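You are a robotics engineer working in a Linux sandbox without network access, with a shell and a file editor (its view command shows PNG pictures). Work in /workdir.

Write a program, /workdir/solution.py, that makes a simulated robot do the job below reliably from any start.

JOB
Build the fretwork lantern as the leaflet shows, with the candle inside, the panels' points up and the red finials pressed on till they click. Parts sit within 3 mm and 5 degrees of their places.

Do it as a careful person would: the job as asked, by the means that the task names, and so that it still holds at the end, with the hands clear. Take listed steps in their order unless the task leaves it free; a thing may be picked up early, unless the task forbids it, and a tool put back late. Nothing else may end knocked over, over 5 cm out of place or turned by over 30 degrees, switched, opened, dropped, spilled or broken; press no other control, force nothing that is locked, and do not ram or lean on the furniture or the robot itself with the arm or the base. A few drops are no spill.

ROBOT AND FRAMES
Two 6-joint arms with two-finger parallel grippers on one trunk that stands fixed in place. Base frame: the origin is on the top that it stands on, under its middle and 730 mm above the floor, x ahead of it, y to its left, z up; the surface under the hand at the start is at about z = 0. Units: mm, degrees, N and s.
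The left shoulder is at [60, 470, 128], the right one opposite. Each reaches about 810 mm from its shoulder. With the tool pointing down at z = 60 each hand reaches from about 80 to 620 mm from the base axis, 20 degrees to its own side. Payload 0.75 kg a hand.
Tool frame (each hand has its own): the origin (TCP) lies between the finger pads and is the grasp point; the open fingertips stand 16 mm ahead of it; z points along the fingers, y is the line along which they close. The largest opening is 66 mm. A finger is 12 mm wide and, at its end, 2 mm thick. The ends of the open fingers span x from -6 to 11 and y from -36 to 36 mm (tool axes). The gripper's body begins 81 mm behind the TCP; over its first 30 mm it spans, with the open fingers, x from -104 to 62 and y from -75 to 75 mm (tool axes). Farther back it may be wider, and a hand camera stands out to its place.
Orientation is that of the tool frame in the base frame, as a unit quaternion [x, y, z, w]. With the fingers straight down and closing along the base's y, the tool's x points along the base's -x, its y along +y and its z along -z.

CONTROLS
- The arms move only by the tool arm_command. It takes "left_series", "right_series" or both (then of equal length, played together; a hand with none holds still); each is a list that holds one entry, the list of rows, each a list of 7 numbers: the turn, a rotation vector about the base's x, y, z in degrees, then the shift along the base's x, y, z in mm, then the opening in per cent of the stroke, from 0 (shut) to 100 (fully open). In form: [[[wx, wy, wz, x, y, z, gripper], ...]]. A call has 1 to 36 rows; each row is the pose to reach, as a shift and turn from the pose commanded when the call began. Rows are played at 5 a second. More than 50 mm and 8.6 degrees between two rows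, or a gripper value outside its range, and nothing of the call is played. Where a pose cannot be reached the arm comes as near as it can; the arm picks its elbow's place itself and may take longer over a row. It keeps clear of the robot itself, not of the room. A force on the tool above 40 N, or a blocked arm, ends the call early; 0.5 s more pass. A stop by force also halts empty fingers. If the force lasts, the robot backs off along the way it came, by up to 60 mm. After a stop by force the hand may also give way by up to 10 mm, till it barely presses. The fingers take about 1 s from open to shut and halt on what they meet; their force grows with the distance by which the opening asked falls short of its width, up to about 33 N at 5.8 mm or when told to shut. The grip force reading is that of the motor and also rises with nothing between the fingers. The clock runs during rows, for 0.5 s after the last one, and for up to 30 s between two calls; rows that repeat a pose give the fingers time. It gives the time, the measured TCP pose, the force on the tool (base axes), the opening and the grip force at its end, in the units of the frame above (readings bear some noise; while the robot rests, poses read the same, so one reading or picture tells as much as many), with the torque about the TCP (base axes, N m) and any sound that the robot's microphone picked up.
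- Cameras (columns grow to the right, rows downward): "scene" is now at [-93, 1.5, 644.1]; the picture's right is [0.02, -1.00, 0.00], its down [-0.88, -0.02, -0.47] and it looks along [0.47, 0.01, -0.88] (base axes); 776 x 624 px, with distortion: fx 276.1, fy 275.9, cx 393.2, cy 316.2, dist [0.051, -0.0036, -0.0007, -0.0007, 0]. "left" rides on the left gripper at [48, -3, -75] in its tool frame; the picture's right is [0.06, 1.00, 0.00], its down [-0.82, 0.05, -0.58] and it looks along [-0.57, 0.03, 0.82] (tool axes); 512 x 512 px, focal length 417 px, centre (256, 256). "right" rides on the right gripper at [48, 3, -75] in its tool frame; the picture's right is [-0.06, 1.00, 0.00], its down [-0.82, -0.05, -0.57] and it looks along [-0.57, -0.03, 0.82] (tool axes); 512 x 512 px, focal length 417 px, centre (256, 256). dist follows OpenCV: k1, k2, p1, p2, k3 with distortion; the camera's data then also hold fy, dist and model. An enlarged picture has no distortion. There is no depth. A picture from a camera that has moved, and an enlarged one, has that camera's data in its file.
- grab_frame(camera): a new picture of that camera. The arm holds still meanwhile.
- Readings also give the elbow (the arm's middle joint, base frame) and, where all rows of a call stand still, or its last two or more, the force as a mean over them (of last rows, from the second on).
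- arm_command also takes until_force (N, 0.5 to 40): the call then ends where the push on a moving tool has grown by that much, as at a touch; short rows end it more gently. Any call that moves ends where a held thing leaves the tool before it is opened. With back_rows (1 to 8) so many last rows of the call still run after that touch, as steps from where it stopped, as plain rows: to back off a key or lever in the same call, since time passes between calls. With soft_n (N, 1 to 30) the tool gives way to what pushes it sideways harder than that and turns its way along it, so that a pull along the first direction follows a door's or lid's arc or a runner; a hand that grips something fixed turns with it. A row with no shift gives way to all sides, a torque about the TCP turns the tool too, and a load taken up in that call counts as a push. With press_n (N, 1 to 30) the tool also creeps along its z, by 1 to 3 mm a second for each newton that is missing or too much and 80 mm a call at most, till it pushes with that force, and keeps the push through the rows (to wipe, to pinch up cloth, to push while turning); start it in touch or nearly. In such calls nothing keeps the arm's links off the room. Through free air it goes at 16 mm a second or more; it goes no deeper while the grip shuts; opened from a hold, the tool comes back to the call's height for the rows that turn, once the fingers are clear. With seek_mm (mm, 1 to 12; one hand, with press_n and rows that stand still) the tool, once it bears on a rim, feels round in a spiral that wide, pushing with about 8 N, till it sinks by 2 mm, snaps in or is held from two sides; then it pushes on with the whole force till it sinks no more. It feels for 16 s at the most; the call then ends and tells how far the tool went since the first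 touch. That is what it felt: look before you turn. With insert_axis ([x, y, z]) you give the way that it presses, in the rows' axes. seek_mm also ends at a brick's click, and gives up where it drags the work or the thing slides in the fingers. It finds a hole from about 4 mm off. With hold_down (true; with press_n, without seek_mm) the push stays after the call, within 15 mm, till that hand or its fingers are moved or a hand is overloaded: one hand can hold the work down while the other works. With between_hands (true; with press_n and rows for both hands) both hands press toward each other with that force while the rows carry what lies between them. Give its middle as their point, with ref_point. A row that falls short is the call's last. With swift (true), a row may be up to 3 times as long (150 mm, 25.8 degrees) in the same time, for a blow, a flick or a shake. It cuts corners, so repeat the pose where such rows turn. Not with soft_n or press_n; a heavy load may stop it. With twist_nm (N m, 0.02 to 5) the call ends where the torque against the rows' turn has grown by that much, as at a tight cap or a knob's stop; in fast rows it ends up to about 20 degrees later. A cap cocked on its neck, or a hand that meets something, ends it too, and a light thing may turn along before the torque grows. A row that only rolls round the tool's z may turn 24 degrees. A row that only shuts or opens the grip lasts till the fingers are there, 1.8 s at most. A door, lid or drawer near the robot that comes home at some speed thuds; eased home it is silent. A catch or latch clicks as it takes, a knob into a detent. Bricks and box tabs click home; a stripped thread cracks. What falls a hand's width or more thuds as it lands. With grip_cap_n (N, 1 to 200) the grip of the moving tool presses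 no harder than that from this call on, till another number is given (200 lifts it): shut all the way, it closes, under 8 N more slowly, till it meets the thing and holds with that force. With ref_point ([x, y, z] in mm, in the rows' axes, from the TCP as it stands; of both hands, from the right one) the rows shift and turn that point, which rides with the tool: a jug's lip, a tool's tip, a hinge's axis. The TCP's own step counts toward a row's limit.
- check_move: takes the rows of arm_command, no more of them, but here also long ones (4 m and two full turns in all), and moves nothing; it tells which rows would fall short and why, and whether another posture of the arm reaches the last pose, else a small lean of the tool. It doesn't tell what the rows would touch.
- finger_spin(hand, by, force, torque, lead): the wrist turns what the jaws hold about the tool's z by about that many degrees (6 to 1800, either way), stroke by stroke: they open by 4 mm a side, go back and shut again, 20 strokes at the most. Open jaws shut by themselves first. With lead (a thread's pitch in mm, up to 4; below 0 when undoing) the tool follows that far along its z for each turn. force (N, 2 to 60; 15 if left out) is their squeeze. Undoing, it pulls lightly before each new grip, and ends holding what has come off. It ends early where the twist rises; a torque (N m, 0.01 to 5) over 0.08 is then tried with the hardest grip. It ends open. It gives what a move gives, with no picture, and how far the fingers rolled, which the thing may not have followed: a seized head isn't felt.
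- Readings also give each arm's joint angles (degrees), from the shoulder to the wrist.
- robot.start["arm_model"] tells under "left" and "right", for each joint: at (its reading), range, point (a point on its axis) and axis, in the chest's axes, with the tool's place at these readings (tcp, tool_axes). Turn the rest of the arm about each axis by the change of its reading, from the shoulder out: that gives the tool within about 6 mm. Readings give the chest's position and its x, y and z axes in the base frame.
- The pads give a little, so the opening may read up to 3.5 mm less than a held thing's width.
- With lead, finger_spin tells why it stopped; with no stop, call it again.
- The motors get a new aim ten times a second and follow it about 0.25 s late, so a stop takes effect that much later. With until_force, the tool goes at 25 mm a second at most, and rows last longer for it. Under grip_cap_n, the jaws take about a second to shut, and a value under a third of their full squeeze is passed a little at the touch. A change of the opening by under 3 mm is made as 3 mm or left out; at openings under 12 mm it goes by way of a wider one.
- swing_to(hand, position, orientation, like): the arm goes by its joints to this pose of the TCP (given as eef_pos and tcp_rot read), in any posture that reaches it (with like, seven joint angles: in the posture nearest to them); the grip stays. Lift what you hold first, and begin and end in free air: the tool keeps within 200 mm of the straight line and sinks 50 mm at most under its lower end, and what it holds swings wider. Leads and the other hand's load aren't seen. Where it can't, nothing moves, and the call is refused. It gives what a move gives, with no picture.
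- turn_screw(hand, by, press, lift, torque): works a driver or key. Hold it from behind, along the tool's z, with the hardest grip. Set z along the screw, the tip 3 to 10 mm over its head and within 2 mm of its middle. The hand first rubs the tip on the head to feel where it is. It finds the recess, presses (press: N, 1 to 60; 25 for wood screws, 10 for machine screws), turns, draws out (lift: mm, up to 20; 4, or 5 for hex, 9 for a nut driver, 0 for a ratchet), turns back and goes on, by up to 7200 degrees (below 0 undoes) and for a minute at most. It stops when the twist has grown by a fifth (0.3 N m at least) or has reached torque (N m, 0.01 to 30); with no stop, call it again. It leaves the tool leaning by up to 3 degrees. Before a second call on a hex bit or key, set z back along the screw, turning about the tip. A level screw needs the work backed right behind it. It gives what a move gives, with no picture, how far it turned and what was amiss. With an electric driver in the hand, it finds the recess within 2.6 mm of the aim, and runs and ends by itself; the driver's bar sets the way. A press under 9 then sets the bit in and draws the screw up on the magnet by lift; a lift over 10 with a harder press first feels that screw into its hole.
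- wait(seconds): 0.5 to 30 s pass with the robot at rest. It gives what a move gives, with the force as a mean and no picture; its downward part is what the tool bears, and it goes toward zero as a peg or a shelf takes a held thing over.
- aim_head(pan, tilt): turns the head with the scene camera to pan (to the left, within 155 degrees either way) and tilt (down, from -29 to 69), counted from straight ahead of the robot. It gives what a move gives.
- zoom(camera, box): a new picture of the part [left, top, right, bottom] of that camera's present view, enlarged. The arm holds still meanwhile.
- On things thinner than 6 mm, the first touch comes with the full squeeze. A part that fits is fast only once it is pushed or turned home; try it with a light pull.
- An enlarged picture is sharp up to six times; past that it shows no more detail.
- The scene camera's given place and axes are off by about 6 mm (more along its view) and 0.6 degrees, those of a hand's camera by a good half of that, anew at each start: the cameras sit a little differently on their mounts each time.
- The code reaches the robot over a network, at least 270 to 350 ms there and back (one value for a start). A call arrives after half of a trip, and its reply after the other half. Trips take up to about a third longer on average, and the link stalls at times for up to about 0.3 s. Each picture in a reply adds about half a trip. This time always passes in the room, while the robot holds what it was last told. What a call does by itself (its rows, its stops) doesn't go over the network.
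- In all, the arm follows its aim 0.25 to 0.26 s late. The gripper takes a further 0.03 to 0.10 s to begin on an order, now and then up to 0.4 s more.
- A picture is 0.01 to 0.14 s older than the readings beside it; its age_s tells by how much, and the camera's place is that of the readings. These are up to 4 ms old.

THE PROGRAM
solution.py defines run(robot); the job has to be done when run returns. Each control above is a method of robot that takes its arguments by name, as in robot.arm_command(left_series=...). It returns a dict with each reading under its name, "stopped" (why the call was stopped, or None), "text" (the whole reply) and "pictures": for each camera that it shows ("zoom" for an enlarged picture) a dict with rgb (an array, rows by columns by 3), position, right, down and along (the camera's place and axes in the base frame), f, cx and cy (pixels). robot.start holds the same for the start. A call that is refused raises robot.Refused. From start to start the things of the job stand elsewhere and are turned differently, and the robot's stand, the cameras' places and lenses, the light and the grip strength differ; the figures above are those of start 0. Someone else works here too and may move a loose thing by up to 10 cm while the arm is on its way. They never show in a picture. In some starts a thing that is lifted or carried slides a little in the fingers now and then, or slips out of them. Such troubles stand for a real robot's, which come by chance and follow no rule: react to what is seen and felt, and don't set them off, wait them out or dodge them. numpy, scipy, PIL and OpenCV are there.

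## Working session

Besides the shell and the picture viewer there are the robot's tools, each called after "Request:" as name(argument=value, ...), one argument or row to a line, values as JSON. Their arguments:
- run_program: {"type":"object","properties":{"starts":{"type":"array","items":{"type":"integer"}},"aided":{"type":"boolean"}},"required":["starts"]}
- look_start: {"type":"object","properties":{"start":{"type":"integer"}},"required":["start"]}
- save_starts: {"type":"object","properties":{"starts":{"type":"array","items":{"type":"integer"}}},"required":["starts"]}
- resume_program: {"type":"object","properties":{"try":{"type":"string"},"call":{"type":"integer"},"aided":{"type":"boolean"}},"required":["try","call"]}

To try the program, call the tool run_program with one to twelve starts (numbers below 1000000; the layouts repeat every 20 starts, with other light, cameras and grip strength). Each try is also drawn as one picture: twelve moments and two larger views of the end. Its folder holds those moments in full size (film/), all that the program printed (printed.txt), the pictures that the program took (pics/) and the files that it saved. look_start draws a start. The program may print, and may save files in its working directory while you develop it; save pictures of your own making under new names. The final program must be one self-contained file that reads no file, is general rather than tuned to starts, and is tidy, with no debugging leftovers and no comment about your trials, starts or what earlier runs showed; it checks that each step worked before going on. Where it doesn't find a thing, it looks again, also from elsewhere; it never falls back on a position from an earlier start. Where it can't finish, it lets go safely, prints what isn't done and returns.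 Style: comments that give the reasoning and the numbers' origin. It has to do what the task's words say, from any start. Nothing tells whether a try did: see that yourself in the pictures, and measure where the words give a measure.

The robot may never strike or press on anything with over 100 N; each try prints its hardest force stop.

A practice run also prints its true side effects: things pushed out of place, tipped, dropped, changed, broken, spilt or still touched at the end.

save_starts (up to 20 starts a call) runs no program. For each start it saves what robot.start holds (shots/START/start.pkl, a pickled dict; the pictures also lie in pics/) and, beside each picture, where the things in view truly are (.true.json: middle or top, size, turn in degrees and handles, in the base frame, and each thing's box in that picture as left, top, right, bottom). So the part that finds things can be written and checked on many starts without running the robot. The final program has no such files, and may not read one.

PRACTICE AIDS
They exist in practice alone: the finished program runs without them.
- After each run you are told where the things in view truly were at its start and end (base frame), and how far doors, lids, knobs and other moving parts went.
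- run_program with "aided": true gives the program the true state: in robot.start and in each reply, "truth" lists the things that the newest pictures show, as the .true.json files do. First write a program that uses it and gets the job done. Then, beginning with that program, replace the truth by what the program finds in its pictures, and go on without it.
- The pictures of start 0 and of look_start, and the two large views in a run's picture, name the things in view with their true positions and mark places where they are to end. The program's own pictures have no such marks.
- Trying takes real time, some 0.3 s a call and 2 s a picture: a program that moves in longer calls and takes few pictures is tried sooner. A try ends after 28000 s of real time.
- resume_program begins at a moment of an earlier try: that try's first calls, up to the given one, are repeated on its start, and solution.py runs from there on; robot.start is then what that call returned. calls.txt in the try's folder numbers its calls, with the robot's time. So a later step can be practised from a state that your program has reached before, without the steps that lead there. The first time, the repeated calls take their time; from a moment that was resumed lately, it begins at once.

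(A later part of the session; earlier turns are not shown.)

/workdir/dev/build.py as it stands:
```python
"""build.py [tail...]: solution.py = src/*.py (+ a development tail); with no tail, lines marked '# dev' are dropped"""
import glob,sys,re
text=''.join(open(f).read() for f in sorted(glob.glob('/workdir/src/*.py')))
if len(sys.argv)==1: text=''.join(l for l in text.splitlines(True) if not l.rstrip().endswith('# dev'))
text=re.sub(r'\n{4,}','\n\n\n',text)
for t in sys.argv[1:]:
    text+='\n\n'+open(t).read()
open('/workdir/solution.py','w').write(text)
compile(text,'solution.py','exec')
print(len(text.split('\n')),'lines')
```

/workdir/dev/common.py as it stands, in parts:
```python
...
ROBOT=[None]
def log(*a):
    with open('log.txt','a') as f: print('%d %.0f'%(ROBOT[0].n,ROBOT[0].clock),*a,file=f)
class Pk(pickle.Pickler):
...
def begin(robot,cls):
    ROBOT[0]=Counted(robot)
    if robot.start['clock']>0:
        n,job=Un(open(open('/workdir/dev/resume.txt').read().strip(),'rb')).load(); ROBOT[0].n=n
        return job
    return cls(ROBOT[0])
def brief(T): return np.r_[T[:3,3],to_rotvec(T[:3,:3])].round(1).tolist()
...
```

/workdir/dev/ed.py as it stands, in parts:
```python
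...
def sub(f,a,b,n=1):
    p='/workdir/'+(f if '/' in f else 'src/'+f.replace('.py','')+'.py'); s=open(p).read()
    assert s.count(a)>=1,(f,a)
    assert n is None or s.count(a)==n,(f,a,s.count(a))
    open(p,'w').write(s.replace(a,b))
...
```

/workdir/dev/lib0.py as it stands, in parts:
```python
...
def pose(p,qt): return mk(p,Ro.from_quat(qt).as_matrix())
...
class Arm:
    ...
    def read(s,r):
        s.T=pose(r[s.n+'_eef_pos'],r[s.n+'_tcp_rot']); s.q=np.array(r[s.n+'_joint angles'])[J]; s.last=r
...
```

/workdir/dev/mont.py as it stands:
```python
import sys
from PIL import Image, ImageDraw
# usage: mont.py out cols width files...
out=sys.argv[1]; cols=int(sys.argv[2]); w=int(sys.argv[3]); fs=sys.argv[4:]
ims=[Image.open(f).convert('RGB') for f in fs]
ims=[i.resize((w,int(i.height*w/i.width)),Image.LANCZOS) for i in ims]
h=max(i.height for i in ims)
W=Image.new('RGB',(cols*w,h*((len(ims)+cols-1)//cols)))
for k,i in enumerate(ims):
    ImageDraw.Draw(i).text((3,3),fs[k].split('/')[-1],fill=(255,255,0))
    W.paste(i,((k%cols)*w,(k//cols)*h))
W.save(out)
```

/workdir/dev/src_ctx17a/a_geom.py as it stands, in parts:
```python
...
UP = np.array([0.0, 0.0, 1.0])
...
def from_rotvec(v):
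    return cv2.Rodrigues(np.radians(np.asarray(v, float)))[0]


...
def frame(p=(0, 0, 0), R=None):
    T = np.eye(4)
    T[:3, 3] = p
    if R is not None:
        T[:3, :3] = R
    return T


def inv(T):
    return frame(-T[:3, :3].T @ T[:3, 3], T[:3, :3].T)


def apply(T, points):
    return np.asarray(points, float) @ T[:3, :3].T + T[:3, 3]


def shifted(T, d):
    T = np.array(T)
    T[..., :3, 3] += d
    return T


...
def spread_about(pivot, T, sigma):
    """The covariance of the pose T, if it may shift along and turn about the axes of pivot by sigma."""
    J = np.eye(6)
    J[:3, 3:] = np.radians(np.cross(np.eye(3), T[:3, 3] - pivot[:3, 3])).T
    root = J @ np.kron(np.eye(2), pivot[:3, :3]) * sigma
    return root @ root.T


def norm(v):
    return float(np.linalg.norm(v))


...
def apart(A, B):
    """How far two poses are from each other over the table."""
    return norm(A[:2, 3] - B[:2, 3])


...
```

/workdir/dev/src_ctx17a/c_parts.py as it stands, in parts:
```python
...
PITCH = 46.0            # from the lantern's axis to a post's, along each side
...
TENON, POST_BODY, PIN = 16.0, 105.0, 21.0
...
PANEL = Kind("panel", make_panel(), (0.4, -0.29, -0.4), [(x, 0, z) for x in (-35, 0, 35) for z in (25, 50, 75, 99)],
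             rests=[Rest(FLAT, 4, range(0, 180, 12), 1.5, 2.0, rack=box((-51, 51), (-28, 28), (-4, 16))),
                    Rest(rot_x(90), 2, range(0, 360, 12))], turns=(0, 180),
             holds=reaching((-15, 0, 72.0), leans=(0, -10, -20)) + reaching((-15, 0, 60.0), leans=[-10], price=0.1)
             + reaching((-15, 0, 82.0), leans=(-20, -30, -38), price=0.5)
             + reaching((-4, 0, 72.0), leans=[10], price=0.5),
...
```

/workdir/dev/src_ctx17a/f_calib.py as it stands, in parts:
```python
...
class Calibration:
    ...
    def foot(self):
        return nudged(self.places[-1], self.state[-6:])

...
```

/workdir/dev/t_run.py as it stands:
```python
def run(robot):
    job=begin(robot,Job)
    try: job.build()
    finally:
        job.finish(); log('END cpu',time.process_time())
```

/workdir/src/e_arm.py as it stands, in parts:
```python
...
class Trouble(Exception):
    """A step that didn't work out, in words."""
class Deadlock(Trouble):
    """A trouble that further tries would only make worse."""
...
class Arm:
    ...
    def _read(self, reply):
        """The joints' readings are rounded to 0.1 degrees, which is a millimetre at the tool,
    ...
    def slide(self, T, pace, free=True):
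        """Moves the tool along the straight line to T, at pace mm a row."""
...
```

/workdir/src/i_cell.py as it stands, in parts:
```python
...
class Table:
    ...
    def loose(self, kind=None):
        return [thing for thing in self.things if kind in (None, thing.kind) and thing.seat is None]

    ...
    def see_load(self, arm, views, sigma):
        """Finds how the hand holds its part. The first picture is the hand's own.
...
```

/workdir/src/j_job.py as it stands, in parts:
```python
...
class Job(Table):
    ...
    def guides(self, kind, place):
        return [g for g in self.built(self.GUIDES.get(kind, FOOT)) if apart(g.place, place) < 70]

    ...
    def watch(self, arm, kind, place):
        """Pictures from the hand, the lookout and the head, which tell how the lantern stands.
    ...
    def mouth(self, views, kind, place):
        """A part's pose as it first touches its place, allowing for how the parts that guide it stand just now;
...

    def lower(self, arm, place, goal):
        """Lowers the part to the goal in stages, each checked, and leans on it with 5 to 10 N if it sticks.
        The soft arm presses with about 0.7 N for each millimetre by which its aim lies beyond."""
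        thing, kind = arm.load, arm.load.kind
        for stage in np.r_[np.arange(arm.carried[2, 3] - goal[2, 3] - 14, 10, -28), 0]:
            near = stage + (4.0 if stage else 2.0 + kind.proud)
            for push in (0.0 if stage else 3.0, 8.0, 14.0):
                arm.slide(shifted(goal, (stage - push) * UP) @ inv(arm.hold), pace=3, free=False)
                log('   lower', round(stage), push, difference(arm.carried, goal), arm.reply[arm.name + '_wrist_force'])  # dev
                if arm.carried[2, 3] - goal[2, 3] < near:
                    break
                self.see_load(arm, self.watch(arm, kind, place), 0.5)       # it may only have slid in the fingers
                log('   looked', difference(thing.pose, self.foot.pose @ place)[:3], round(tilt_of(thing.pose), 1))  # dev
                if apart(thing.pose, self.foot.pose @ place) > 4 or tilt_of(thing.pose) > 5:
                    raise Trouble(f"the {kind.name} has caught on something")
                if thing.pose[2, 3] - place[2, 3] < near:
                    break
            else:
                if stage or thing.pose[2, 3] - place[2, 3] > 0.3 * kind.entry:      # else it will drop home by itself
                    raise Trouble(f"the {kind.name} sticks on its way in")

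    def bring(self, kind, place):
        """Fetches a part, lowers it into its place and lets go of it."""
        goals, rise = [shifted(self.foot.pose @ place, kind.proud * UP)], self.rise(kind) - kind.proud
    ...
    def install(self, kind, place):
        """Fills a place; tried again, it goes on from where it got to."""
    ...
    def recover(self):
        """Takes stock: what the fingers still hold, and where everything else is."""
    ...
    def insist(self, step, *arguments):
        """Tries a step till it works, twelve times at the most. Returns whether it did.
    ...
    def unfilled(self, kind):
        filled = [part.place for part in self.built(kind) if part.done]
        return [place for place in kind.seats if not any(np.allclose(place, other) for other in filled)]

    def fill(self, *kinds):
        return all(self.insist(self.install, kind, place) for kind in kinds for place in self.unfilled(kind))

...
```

```bash
cd /workdir; cat runs/070_start4015/log.txt; d=runs/070_start4015/fit; ls $d; python3 dev/mont.py /tmp/a.png 3 600 $d/*.jpg
```

```text
508 0 hold [-29.0, -1.6, 85.5, 0.6, 168.5, 0.3]
511 0       reg 0.43/169 [ 0.71  0.06 -0.7 ] 0.45/311 [0.61 0.88 0.64] 0.74/483 [ 0.2  -0.01 -0.16]
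511 0       reconciled [-0.61  0.04  0.88] 0.96 0.82
511 0       guides [-0.1  -0.15  0.25 -0.06]
511 0 END cpu 2.088282077
0509.jpg
0510.jpg
0511.jpg
```

View /tmp/a.png

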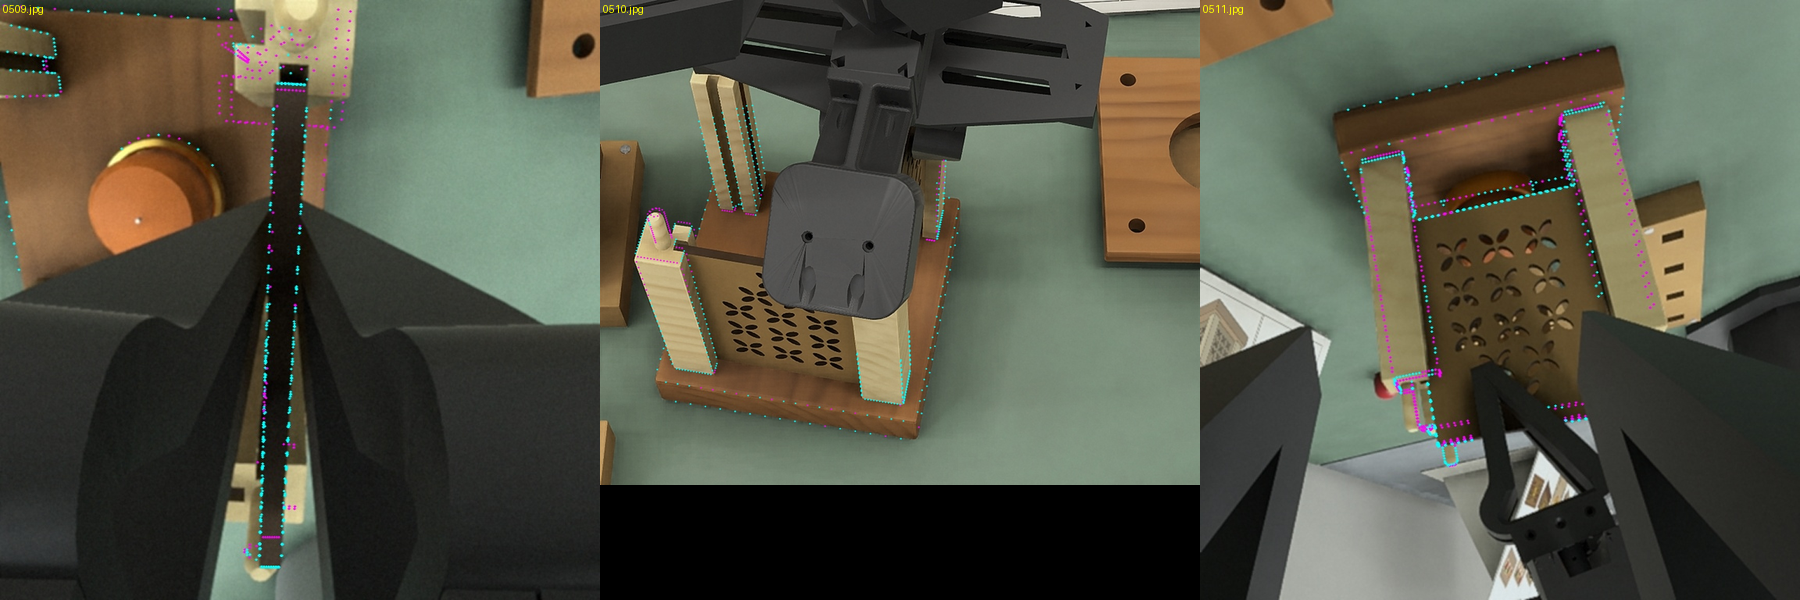

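```bash
cd /workdir; cat > dev/t_peek.py <<'EOF'
def restore(robot,run,n):
    job=begin(robot,Job); ROBOT[0].n=n
    rows=[l.split() for l in open(run+'/plays.txt')]
    for arm in job.arms:
        r=[l for l in rows if int(l[1])==arm.side and int(l[0])<=n][-1]
        arm.aim=np.array(r[2:8],float); arm._read(robot.start)
    return job
def run(robot):
    n=min((abs(float(l.split()[1])-robot.start['clock']),int(l.split()[0])) for l in open('/workdir/runs/069_start4015/calls.txt') if l[0].isdigit())[1]
    job=restore(robot,'/workdir/runs/069_start4015',n)
    arm=job.arms[0]; arm.asked=0.; job.lookout=job.arms[1]
    place=min(job.unfilled(PANEL),key=lambda p:apart(job.foot.pose@p,arm.tool))
    thing=min(job.loose(PANEL),key=lambda t:abs(t.pose[1,3]-268))
    thing.home=thing.pose
    arm.load=thing; arm.hold=frame([-29.0, -1.6, 85.5],Rotation.from_rotvec([0.6, 168.5, 0.3],degrees=True).as_matrix())
    log('hold',brief(arm.hold))
    views=job.watch(arm,PANEL,place)
    job.see_load(arm,views,0.5)
    job.mouth(views,PANEL,place)
    with open('views.pkl','wb') as f: Pk(f).dump((0,(job,views,place)))
    log('END cpu',time.process_time())
EOF
python3 dev/build.py dev/common.py dev/t_peek.py
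```

```text
2701 lines
```

Request:
resume_program(
  try="069_start4015",
  call=506,
)

```text
start 4015: the program ran to its end; ended at 1121 s after 3 calls; force stops 0; side effects: lantern panel is still touched; picture: runs/071_start4015/film.png
truly, at the start (base frame, mm): lantern foot middle [58.0, 261.0, 11.0], turned 128.0 degrees; grooved post middle [173.0, 336.0, 75.0], turned 0.0 degrees; fretwork panel middle [303.0, 322.0, 56.0], turned 0.0 degrees; grooved post middle [173.0, 282.0, 75.0], turned 90.0 degrees; fretwork panel middle [303.0, 268.0, 56.0], turned 0.0 degrees; grooved post middle [173.0, 228.0, 75.0], turned -90.0 degrees; fretwork panel middle [303.0, 218.0, 56.0], turned 0.0 degrees; grooved post middle [173.0, 174.0, 75.0], turned 0.0 degrees; fretwork panel middle [303.0, 168.0, 56.0], turned 0.0 degrees; brass candle cup middle [267.0, -46.0, 7.0], turned -84.0 degrees; votive candle middle [199.0, -188.0, 20.0], turned -133.0 degrees; lantern roof middle [343.0, -154.0, 17.0], turned -91.0 degrees; brass cowl middle [195.0, -318.0, 20.0], turned 153.0 degrees; wooden finial middle [254.0, 89.0, 12.0], turned 61.0 degrees; wooden finial middle [-69.0, -99.0, 12.0], turned 172.0 degrees; wooden finial middle [140.0, -104.0, 12.0], turned 70.0 degrees
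truly, at the end (base frame, mm): lantern foot middle [264.0, 56.0, 11.0], turned 170.0 degrees; grooved post middle [303.0, 1.0, 77.0], turned -100.0 degrees; fretwork panel middle [219.0, 63.0, 74.0], turned -100.0 degrees; grooved post middle [227.0, 109.0, 77.0], turned 80.0 degrees; fretwork panel middle [259.0, 9.0, 157.0], turned 170.0 degrees; grooved post middle [211.0, 18.0, 77.0], turned 170.0 degrees; fretwork panel middle [303.0, 218.0, 56.0], turned 0.0 degrees; grooved post middle [318.0, 93.0, 77.0], turned -10.0 degrees; fretwork panel middle [303.0, 168.0, 56.0], turned 0.0 degrees; brass candle cup middle [264.0, 55.0, 24.0], turned -77.0 degrees; votive candle middle [265.0, 55.0, 40.0], turned -113.0 degrees; lantern roof middle [343.0, -154.0, 17.0], turned -91.0 degrees; brass cowl middle [195.0, -318.0, 20.0], turned 153.0 degrees; wooden finial middle [433.0, 340.0, 12.0], turned 107.0 degrees; wooden finial middle [68.0, -135.0, 12.0], turned 173.0 degrees; wooden finial middle [140.0, -104.0, 12.0], turned 70.0 degrees
```

```bash
cd /workdir; cat runs/071_start4015/log.txt; d=runs/071_start4015/fit; ls $d; python3 dev/mont.py /tmp/a.png 3 600 $d/*.jpg
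```

```text
506 0 hold [-29.0, -1.6, 85.5, 0.6, 168.5, 0.3]
509 0       reg 0.64/264 [ 0.24 -1.19  0.98] 0.57/465 [-0.46  0.23  0.64] 0.87/652 [-0.26 -0.1   1.09]
509 0       guides [-0.1  -0.15  0.08 -0.03]
509 0 END cpu 2.259402563
0507.jpg
0508.jpg
0509.jpg
```

View /tmp/a.png

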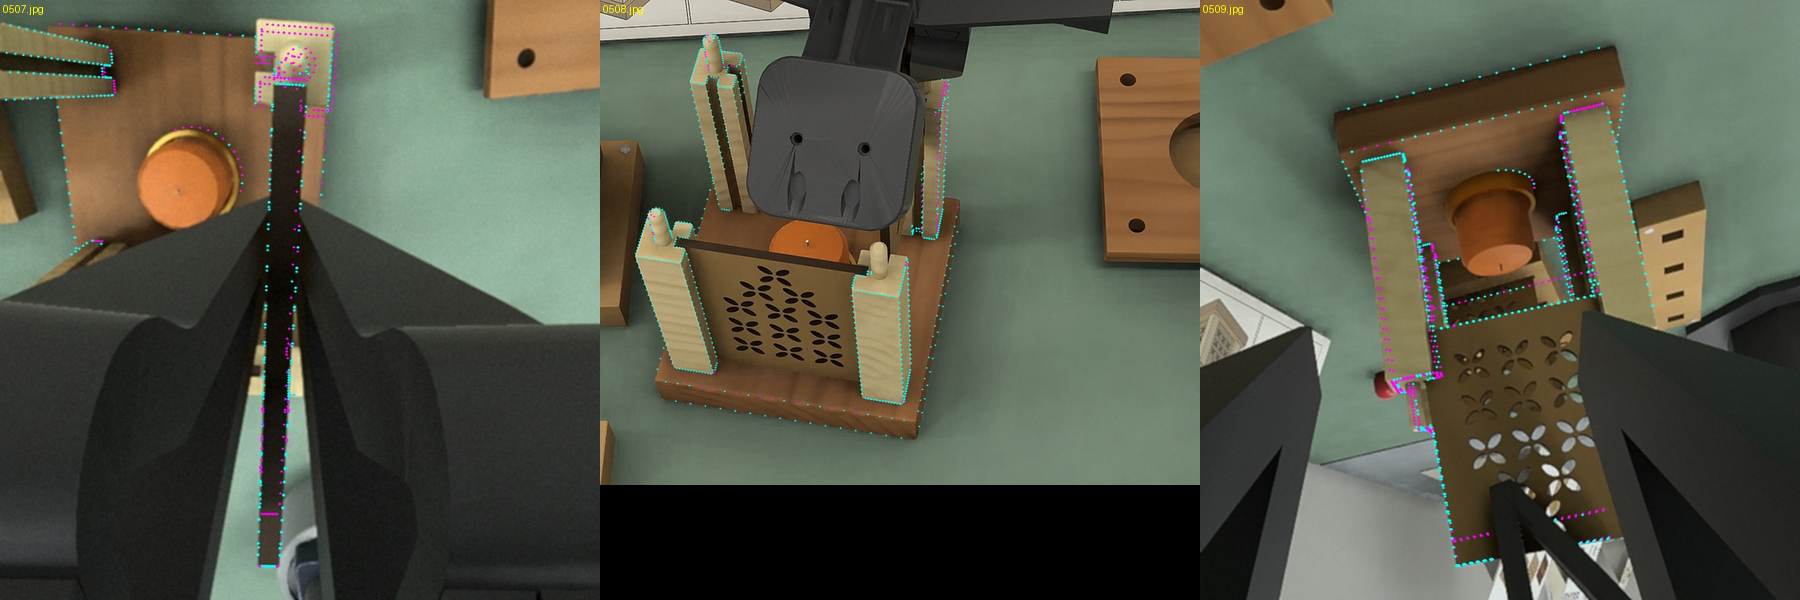

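```bash
cd /workdir; grep -n -A8 "def spread_about" src/*.py; python3 - <<'EOF'
exec(open('dev/ed.py').read())
sub('j_job.py','''    def lower(self, arm, place, goal):
''','''    def check_grooves(self, arm, place):
        """A panel's end that runs down beside its groove prises the posts apart by 3.9 mm, with no force to be felt
        till it wedges near the foot. Half way down, that makes 7 mm at their tops."""
        views, tops = self.watch(arm, PANEL, place), []
        for post in self.guides(PANEL, place):
            pivot = post.pose @ frame(-TENON / 2 * UP)
            fit = self.fit(views, post, [post.pose], spread_about(pivot, post.pose, [0.3, 0.3, 0.7, 2, 2, 1]), 3000)
            log('      post', round(fit.support, 2), fit.count, apply(fit.pose, POST_BODY * UP) - apply(post.pose, POST_BODY * UP))  # dev
            tops.append(apply(fit.pose if fit.support > 0.6 else post.pose, POST_BODY * UP))
        log('   SPLAY', round(norm(tops[0] - tops[1]) - 2 * PITCH, 1))  # dev
        if norm(tops[0] - tops[1]) > 2 * PITCH + 3.5:
            raise Trouble("an end of the panel has missed its groove")

    def lower(self, arm, place, goal):
''')
sub('j_job.py','''                    raise Trouble(f"the {kind.name} sticks on its way in")
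''','''                    raise Trouble(f"the {kind.name} sticks on its way in")
            if kind is PANEL and 40 < stage <= 68:
                self.check_grooves(arm, place)
''')
EOF
cat > dev/t_peek.py <<'EOF'
def restore(robot,run,n):
    job=begin(robot,Job); ROBOT[0].n=n
    rows=[l.split() for l in open(run+'/plays.txt')]
    for arm in job.arms:
        r=[l for l in rows if int(l[1])==arm.side and int(l[0])<=n][-1]
        arm.aim=np.array(r[2:8],float); arm._read(robot.start)
    return job
def run(robot):
    job=restore(robot,'/workdir/runs/069_start4015',506)
    arm=job.arms[0]; arm.asked=0.; job.lookout=job.arms[1]
    place=min(job.unfilled(PANEL),key=lambda p:apart(job.foot.pose@p,arm.tool))
    thing=min(job.loose(PANEL),key=lambda t:abs(t.pose[1,3]-268))
    thing.home=thing.pose
    arm.load=thing; arm.hold=frame([-29.0, -1.6, 85.5],Rotation.from_rotvec([0.6, 168.5, 0.3],degrees=True).as_matrix())
    job.see_load(arm,job.watch(arm,PANEL,place),0.5)
    first=[True]
    def step():
        if first.pop() if first else False:
            goal=shifted(arm.carried,[-0.43,0.41,-82.8])
            arm.slide(shifted(goal,56*UP)@inv(arm.hold),pace=3,free=False)
            views=job.watch(arm,PANEL,place)
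            with open('views.pkl','wb') as f: Pk(f).dump((0,(job,views,place)))
            job.check_grooves(arm,place)
            raise Deadlock('not caught')
        job.install(PANEL,place)
    if job.insist(step): job.fill(PANEL)
    log('END cpu',time.process_time())
EOF
python3 dev/build.py dev/common.py dev/t_peek.py
```

```text
src/a_geom.py:80:def spread_about(pivot, T, sigma):
src/a_geom.py-81-    """The covariance of the pose T, if it may shift along and turn about the axes of pivot by sigma."""
src/a_geom.py-82-    J = np.eye(6)
src/a_geom.py-83-    J[:3, 3:] = np.radians(np.cross(np.eye(3), T[:3, 3] - pivot[:3, 3])).T
src/a_geom.py-84-    root = J @ np.kron(np.eye(2), pivot[:3, :3]) * sigma
src/a_geom.py-85-    return root @ root.T
src/a_geom.py-86-
src/a_geom.py-87-
src/a_geom.py-88-def norm(v):
2722 lines
```

Request:
resume_program(
  try="069_start4015",
  call=506,
)

```text
start 4015: the program ran to its end; ended at 1455 s after 156 calls; force stops 0; side effects: none; picture: runs/072_start4015/film.png
truly, at the start (base frame, mm): lantern foot middle [58.0, 261.0, 11.0], turned 128.0 degrees; grooved post middle [173.0, 336.0, 75.0], turned 0.0 degrees; fretwork panel middle [303.0, 322.0, 56.0], turned 0.0 degrees; grooved post middle [173.0, 282.0, 75.0], turned 90.0 degrees; fretwork panel middle [303.0, 268.0, 56.0], turned 0.0 degrees; grooved post middle [173.0, 228.0, 75.0], turned -90.0 degrees; fretwork panel middle [303.0, 218.0, 56.0], turned 0.0 degrees; grooved post middle [173.0, 174.0, 75.0], turned 0.0 degrees; fretwork panel middle [303.0, 168.0, 56.0], turned 0.0 degrees; brass candle cup middle [267.0, -46.0, 7.0], turned -84.0 degrees; votive candle middle [199.0, -188.0, 20.0], turned -133.0 degrees; lantern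 roof middle [343.0, -154.0, 17.0], turned -91.0 degrees; brass cowl middle [195.0, -318.0, 20.0], turned 153.0 degrees; wooden finial middle [254.0, 89.0, 12.0], turned 61.0 degrees; wooden finial middle [-69.0, -99.0, 12.0], turned 172.0 degrees; wooden finial middle [140.0, -104.0, 12.0], turned 70.0 degrees
truly, at the end (base frame, mm): lantern foot middle [265.0, 55.0, 11.0], turned 170.0 degrees; grooved post middle [302.0, 2.0, 77.0], turned -100.0 degrees; fretwork panel middle [220.0, 63.0, 74.0], turned -100.0 degrees; grooved post middle [227.0, 109.0, 77.0], turned 79.0 degrees; fretwork panel middle [256.0, 10.0, 74.0], turned 169.0 degrees; grooved post middle [211.0, 18.0, 77.0], turned 170.0 degrees; fretwork panel middle [310.0, 46.0, 74.0], turned -101.0 degrees; grooved post middle [318.0, 92.0, 77.0], turned -10.0 degrees; fretwork panel middle [273.0, 100.0, 74.0], turned -10.0 degrees; brass candle cup middle [265.0, 55.0, 24.0], turned -77.0 degrees; votive candle middle [265.0, 55.0, 40.0], turned -113.0 degrees; lantern roof middle [343.0, -154.0, 17.0], turned -91.0 degrees; brass cowl middle [195.0, -318.0, 20.0], turned 153.0 degrees; wooden finial middle [433.0, 340.0, 12.0], turned 107.0 degrees; wooden finial middle [68.0, -135.0, 12.0], turned 173.0 degrees; wooden finial middle [140.0, -104.0, 12.0], turned 70.0 degrees
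Trouble: matmul: Input operand 1 does not have enough dimensions (has 0, gufunc core with signature (n?,k),(k,m?)->(n?,m?) requires 1).
```

```bash
cd /workdir; grep -v settle runs/072_start4015/log.txt | cut -c1-170
```

```text
509 0       reg 0.64/263 [ 0.25 -1.2   0.82] 0.59/468 [-0.46 -0.17  0.65] 0.87/652 [-0.26 -0.1   1.1 ]
527 1166    SLID 0.87 [-0.09 -0.2   5.36 -0.    0.11  0.02]
538 1190 TROUBLE Traceback (most recent call last):
  File "solution.py", line 2552, in insist
    step(*arguments)
    ~~~~^^^^^^^^^^^^
  File "solution.py", line 2713, in step
    goal=shifted(arm.carried,[-0.43,0.41,-82.8])
                 ^^^^^^^^^^^
  File "solution.py", line 788, in carried
    return self.tool @ self.hold
           ~~~~~~~~~~^~~~~~~~~~~
ValueError: matmul: Input operand 1 does not have enough dimensions (has 0, gufunc core with signature (n?,k),(k,m?)->(n?,m?) requires 1)

549 1202    lantern 0.92 1135 [ 0.11  0.08  0.01  0.05 -0.21 -0.03]
549 1202 panel direct left 0.5 lean 10 [301.7, 271.3, 0.7, 2.2, 0.1, 0.0] [254.0, 10.2, 22.0, 0.0, 0.0, 169.9]
551 1210    seen 0.98 [-0.5  -2.85  1.13 -0.77 -1.03 -0.02]
556 1220    hold [ 2.76 -0.   -0.56 -0.12  1.32 -0.14] 2.9
558 1232    lookout -1.77 [ -36.83 -281.63   98.82] 31
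562 1238       reg 0.77/396 [ 0.72 -0.76  0.66] 0.77/727 [-0.38 -0.14  0.27] 0.92/761 [0.21 0.05 0.22]
562 1238       guides [ 0.03 -0.06  0.12 -0.09]
562 1238    aim 0 miss [-0.49 -1.56 25.43] turn [ 0.56  0.67 -0.68] reg [ 1.71 -0.74  0.71]
571 1255       reg 0.83/310 [ 0.34 -0.75  0.61] 0.69/545 [-0.3  -0.59  0.36] 0.88/692 [0.12 0.02 0.37]
571 1255       guides [-0.03 -0.21  0.2  -0.03]
571 1255    try 1 miss [ 1.75  0.25 -6.74] -6.4 turn [ 0.85 -0.67 -0.32] F [0.5, -0.8, -0.7] reg [ 1.16 -0.63  0.7 ]
572 1261    lower 84 0.0 [-0.62 -0.59 82.04  0.13  0.14 -0.07] [-0.4, -0.8, 0.0]
573 1265    lower 56 0.0 [-0.9   1.17 56.03  0.11  0.17 -0.11] [-0.4, -0.5, 0.3]
576 1265       reg 0.64/204 [ 0.41 -1.03  1.03] 0.63/392 [-0.02 -0.5   0.4 ] 0.91/568 [-0.27 -0.09  0.99]
576 1265       post 0.75 280 [ 2.16 -0.46 -0.03]
576 1265       post 0.82 235 [-0.02 -0.34  0.43]
576 1265    SPLAY 2.3
577 1271    lower 28 0.0 [-0.64  0.68 27.63  0.12  0.06 -0.27] [-0.1, -0.6, -1.0]
578 1275    lower 0 3.0 [-0.77 -0.12 -0.4  -0.26 -0.08  0.01] [-1.0, 1.4, 1.7]
583 1279       reg 0.87/297 [-0.06  0.07  0.31] 0.80/588 [-0.13 -0.37  0.46] 0.95/475 [ 0.35  0.01 -0.33]
583 1279    left at 0.89 150 [-0.53 -0.98 -0.    0.08  0.12 -0.19] 3
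583 1279 checkpoint step8
583 1279 panel direct left 0.5 lean 0 [299.4, 218.5, 4.1, 2.1, 0.6, 0.1] [307.6, 47.3, 22.0, -0.0, -0.0, -100.1]
587 1297    seen 0.91 [-3.1   2.37  0.65  0.83  1.46  0.07]
592 1306    SLID 0.92 [ 1.23  0.14 -6.17  0.21 -0.03  0.2 ]
592 1306    hold [-2.03  0.2   6.47 -0.18 -0.16 -0.22] 2.9
593 1314    lookout -1.05 [ 156.7  -240.58  169.81] 9
597 1320       reg 0.82/271 [-0.01  0.13  0.22] 0.87/610 [ 0.52 -0.33  0.85] 0.88/846 [0.32 0.02 0.56]
597 1320    SLID 0.8 [ 0.04  0.41  4.4  -1.58  0.56 -0.26]
597 1320       guides [ 0.07  0.55 -0.02  0.35]
597 1320    aim 0 miss [ 1.03 -2.28 31.59] turn [-0.96  0.68 -0.9 ] reg [0.11 0.3  0.2 ]
605 1335       reg 0.67/212 [ 0.21 -0.02  0.08] 0.87/516 [ 0.75 -0.06  0.87] 0.79/805 [ 0.6   0.06 -0.99]
605 1335       guides [-0.3  -0.64 -0.04  0.05]
605 1335    try 1 miss [ 2.35 -0.44  0.53] 0.8 turn [-0.54 -0.65  0.83] F [0.8, -0.7, 3.9] reg [ 0.39 -0.12  0.01]
609 1341       reg 0.73/237 [-0.03 -0.02  0.13] 0.87/534 [ 0.53 -0.17  0.85] 0.89/834 [0.35 0.03 0.28]
609 1341       guides [ 0.06  0.48 -0.01  0.3 ]
609 1341    aim 1 miss [ 4.02 -2.37  5.81] turn [-0.63 -0.58 -0.26] reg [0.21 0.2  0.05]
617 1355       reg 0.91/182 [ 0.19 -0.04  0.53] 0.90/515 [ 0.65 -0.06  0.98] 0.89/795 [ 0.4   0.04 -0.2 ]
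617 1355       guides [0.05 0.57 0.01 0.25]
617 1355    try 2 miss [ 0.19 -0.2  -7.35] -7.3 turn [-0.21 -0.54  0.23] F [-1.0, 1.3, -0.4] reg [0.83 0.02 0.29]
618 1361    lower 84 0.0 [ 0.8   0.13 82.97  0.02  0.16  0.05] [-1.2, 1.3, -2.0]
619 1365    lower 56 0.0 [ 0.66 -1.85 55.9  -0.18 -0.2  -0.21] [-0.1, -1.7, 1.3]
622 1365       reg 0.51/175 [-0.14  0.01  0.22] 0.70/486 [0.76 0.32 0.63] 0.72/804 [-0.03  0.12  0.41]
622 1365       post 0.77 461 [ 2.62 -0.73  0.64]
622 1365       post 0.92 336 [ 0.73 -0.33  0.52]
622 1365    SPLAY 0.1
623 1371    lower 28 0.0 [-1.02 -2.13 28.1  -0.19 -0.08 -0.34] [0.6, 0.3, -0.2]
624 1375    lower 0 3.0 [ 0.18 -1.58  0.53 -0.26 -0.24  0.04] [-1.4, 1.7, 2.6]
629 1379       reg 0.79/270 [-0.18 -0.17 -0.81] 0.91/583 [ 0.5  -0.14  1.09] 0.91/741 [ 0.46  0.04 -0.27]
629 1379    left at 0.93 232 [-0.95 -0.38  0.08  0.07  0.26 -0.16] 3
629 1379 checkpoint install9
629 1379 panel direct left 0.3 lean 10 [299.3, 168.6, 4.4, 2.1, 0.5, 0.1] [270.5, 100.5, 22.0, 0.0, 0.0, -10.2]
632 1394    seen 0.98 [-0.41  1.1  -0.99 -0.06  0.47  0.06]
637 1404    hold [-2.34 -0.26  0.12  0.02 -0.98 -0.12] 2.9
638 1409    lookout -1.79 [ -70.65 -319.28  111.46] 31
642 1415       reg 0.80/328 [-0.48  0.56  0.26] 0.93/479 [-0.08 -0.03  0.01] 0.89/810 [ 0.31  0.03 -0.15]
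642 1415       guides [ 0.02  0.59  0.25 -0.22]
642 1415    aim 0 miss [ 1.75 -0.85 31.01] turn [-0.02 -0.34  0.16] reg [-0.27  0.48  0.27]
650 1429       reg 0.76/213 [-0.5   0.27  0.18] 0.92/459 [-0.02  0.05 -0.05] 0.90/766 [ 0.41  0.05 -0.78]
650 1429       guides [-0.1   0.51  0.31 -0.3 ]
650 1429    try 1 miss [ 0.78 -0.54 -3.78] -3.6 turn [-0.12 -0.26 -0.1 ] F [1.4, -2.9, 1.1] reg [-0.52  0.26  0.19]
651 1435    lower 87 0.0 [-0.62 -0.98 88.56 -0.18  0.03  0.07] [0.4, -0.1, -0.5]
652 1439    lower 59 0.0 [ 1.41 -0.82 59.79 -0.16 -0.01  0.25] [0.6, -0.4, -0.4]
655 1439       reg 0.69/148 [-0.11 -0.12 -0.08] 0.78/388 [-0.1  -0.18 -0.14] 0.75/693 [ 1.17  0.01 -1.9 ]
655 1439       post 0.9 238 [ 1.46 -0.96  0.36]
655 1439       post 0.75 241 [-0.24 -0.79 -0.07]
655 1439    SPLAY 0.4
656 1445    lower 31 0.0 [ 0.78 -0.44 30.12 -0.16 -0.03  0.17] [0.9, -0.5, 0.0]
657 1449    lower 0 3.0 [ 0.04 -1.22 -0.15 -0.31 -0.    0.12] [-1.1, 2.0, 3.7]
662 1453       reg 0.87/268 [-0.07  0.01  0.96] 0.91/451 [ 0.26 -0.15 -0.08] 0.92/643 [ 0.56  0.07 -0.74]
662 1453    left at 0.81 127 [-0.19  0.   -0.23 -0.1  -0.17 -0.13] 3
662 1453 checkpoint install10
662 1453 END cpu 31.534551834
```

```bash
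cd /workdir; python3 - <<'EOF'
s=open('dev/t_peek.py').read()
i=s.index("    first=[True]")
s=s[:i]+'''    goal=shifted(arm.carried,[-0.43,0.41,-82.8])
    arm.slide(shifted(goal,56*UP)@inv(arm.hold),pace=3,free=False)
    views=job.watch(arm,PANEL,place)
    with open('views.pkl','wb') as f: Pk(f).dump((0,(job,views,place)))
    try:
        job.check_grooves(arm,place); log('NOT CAUGHT')
    except Trouble as t: log('caught',t)
    job.recover()
    job.install(PANEL,place)
    log('END cpu',time.process_time())
'''
open('dev/t_peek.py','w').write(s)
EOF
python3 dev/build.py dev/common.py dev/t_peek.py
```

```text
2720 lines
```

Request:
resume_program(
  try="069_start4015",
  call=506,
)

```text
start 4015: the program ran to its end; ended at 1206 s after 52 calls; force stops 0; side effects: none; picture: runs/073_start4015/film.png
truly, at the start (base frame, mm): lantern foot middle [58.0, 261.0, 11.0], turned 128.0 degrees; grooved post middle [173.0, 336.0, 75.0], turned 0.0 degrees; fretwork panel middle [303.0, 322.0, 56.0], turned 0.0 degrees; grooved post middle [173.0, 282.0, 75.0], turned 90.0 degrees; fretwork panel middle [303.0, 268.0, 56.0], turned 0.0 degrees; grooved post middle [173.0, 228.0, 75.0], turned -90.0 degrees; fretwork panel middle [303.0, 218.0, 56.0], turned 0.0 degrees; grooved post middle [173.0, 174.0, 75.0], turned 0.0 degrees; fretwork panel middle [303.0, 168.0, 56.0], turned 0.0 degrees; brass candle cup middle [267.0, -46.0, 7.0], turned -84.0 degrees; votive candle middle [199.0, -188.0, 20.0], turned -133.0 degrees; lantern roof middle [343.0, -154.0, 17.0], turned -91.0 degrees; brass cowl middle [195.0, -318.0, 20.0], turned 153.0 degrees; wooden finial middle [254.0, 89.0, 12.0], turned 61.0 degrees; wooden finial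 middle [-69.0, -99.0, 12.0], turned 172.0 degrees; wooden finial middle [140.0, -104.0, 12.0], turned 70.0 degrees
truly, at the end (base frame, mm): lantern foot middle [265.0, 55.0, 11.0], turned 170.0 degrees; grooved post middle [302.0, 2.0, 77.0], turned -100.0 degrees; fretwork panel middle [219.0, 63.0, 74.0], turned -101.0 degrees; grooved post middle [227.0, 109.0, 77.0], turned 80.0 degrees; fretwork panel middle [257.0, 9.0, 74.0], turned 170.0 degrees; grooved post middle [211.0, 18.0, 77.0], turned 169.0 degrees; fretwork panel middle [303.0, 218.0, 56.0], turned 0.0 degrees; grooved post middle [318.0, 93.0, 77.0], turned -10.0 degrees; fretwork panel middle [303.0, 168.0, 56.0], turned 0.0 degrees; brass candle cup middle [265.0, 55.0, 24.0], turned -77.0 degrees; votive candle middle [265.0, 55.0, 40.0], turned -113.0 degrees; lantern roof middle [343.0, -154.0, 17.0], turned -91.0 degrees; brass cowl middle [195.0, -318.0, 20.0], turned 153.0 degrees; wooden finial middle [433.0, 340.0, 12.0], turned 107.0 degrees; wooden finial middle [68.0, -135.0, 12.0], turned 173.0 degrees; wooden finial middle [140.0, -104.0, 12.0], turned 70.0 degrees
```

```bash
cd /workdir; grep -v settle runs/073_start4015/log.txt | cut -c1-170
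```

```text
509 0       reg 0.64/263 [ 0.25 -1.21  0.84] 0.59/469 [-0.45 -0.14  0.63] 0.87/652 [-0.26 -0.1   1.1 ]
513 1126       reg 0.50/224 [ 0.28 -0.31  0.16] 0.52/365 [ 0.88  0.59 -0.11] 0.85/538 [ 0.02 -0.1   0.48]
516 1126       reg 0.49/224 [ 0.28 -0.26  0.02] 0.52/370 [0.31 0.16 0.34] 0.86/539 [ 0.06 -0.1   0.42]
516 1126       post 0.83 337 [ 3.42 -3.    0.63]
516 1126       post 0.83 178 [-2.01 -0.1   1.15]
516 1126    SPLAY 6.0
516 1126 caught an end of the panel has missed its groove
519 1135    drawn out 0.89 [-0.66 -0.21  2.69  0.18 -0.62  0.14]
529 1149    lantern 0.91 898 [ 0.24 -0.   -0.07  0.04 -0.28  0.09]
530 1157    lookout -1.8 [ -74.63 -255.87   89.98] 35
534 1162       reg 0.72/392 [ 0.35 -0.05  0.55] 0.89/832 [-0.04 -1.22  0.47] 0.92/727 [ 0.26  0.06 -0.02]
534 1162       guides [-0.04  0.07  0.12 -0.08]
534 1162    aim 0 miss [-0.06 -1.04 27.55] turn [0.88 0.5  0.42] reg [0.64 0.34 0.68]
542 1177       reg 0.81/280 [ 0.58 -0.05  0.09] 0.88/657 [-0.22 -1.4   0.72] 0.91/658 [0.12 0.02 0.28]
542 1177       guides [-0.06 -0.17  0.16 -0.02]
542 1177    try 1 miss [ 1.98  1.61 -5.21] -5.0 turn [ 0.61 -0.4  -0.07] F [-0.2, -1.2, 0.8] reg [0.93 0.08 0.15]
543 1183    lower 86 0.0 [ 0.25 -0.81 84.75 -0.04 -0.01  0.18] [1.1, -4.1, 1.2]
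544 1186    lower 58 0.0 [-0.17  0.78 57.38  0.23 -0.03  0.17] [-0.9, 2.2, -0.3]
547 1186       reg 0.82/217 [ 0.47 -0.41  0.19] 0.81/492 [-0.29 -1.64  0.99] 0.94/551 [-0.04 -0.05  0.57]
547 1186       post 0.91 258 [ 0.12 -0.02  0.16]
547 1186       post 0.97 202 [-0.16 -0.27 -0.28]
547 1186    SPLAY 0.3
548 1193    lower 30 0.0 [-0.2  -0.73 34.84 -0.36 -0.08  0.26] [0.5, 1.9, 0.0]
551 1193       reg 0.49/180 [ 0.13 -1.25  0.74] 0.78/374 [-0.22 -0.07 -0.04] 0.89/483 [ 0.05 -0.09  0.6 ]
551 1193    looked [ 2.01 -2.61 35.54] 0.9
552 1197    lower 30 8.0 [-0.96  0.32 22.62 -0.02  0.21  0.2 ] [-0.4, 0.4, 0.4]
553 1201    lower 0 3.0 [-1.1  -0.49  0.12 -0.13  0.16  0.14] [-1.5, -0.1, -0.2]
558 1205       reg 0.83/332 [-0.04 -0.27  0.56] 0.90/569 [-0.49 -1.35  0.46] 0.95/469 [ 0.32 -0.01 -0.27]
558 1205    left at 0.88 159 [-0.67 -1.01 -0.01  0.08  0.08 -0.13] 3
558 1205 END cpu 13.45807986
```

```bash
cd /workdir; cp -r src dev/src_ctx18a; python3 dev/build.py && python3 dev/lint.py -a | tail -5; python3 dev/build.py dev/common.py dev/t_run.py
```

```text
2587 lines
attribute? 138 hull.simplices
attribute? 2559 contextlib.suppress
attribute? 137 hull.equations
unused: []
long: []
2700 lines
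```

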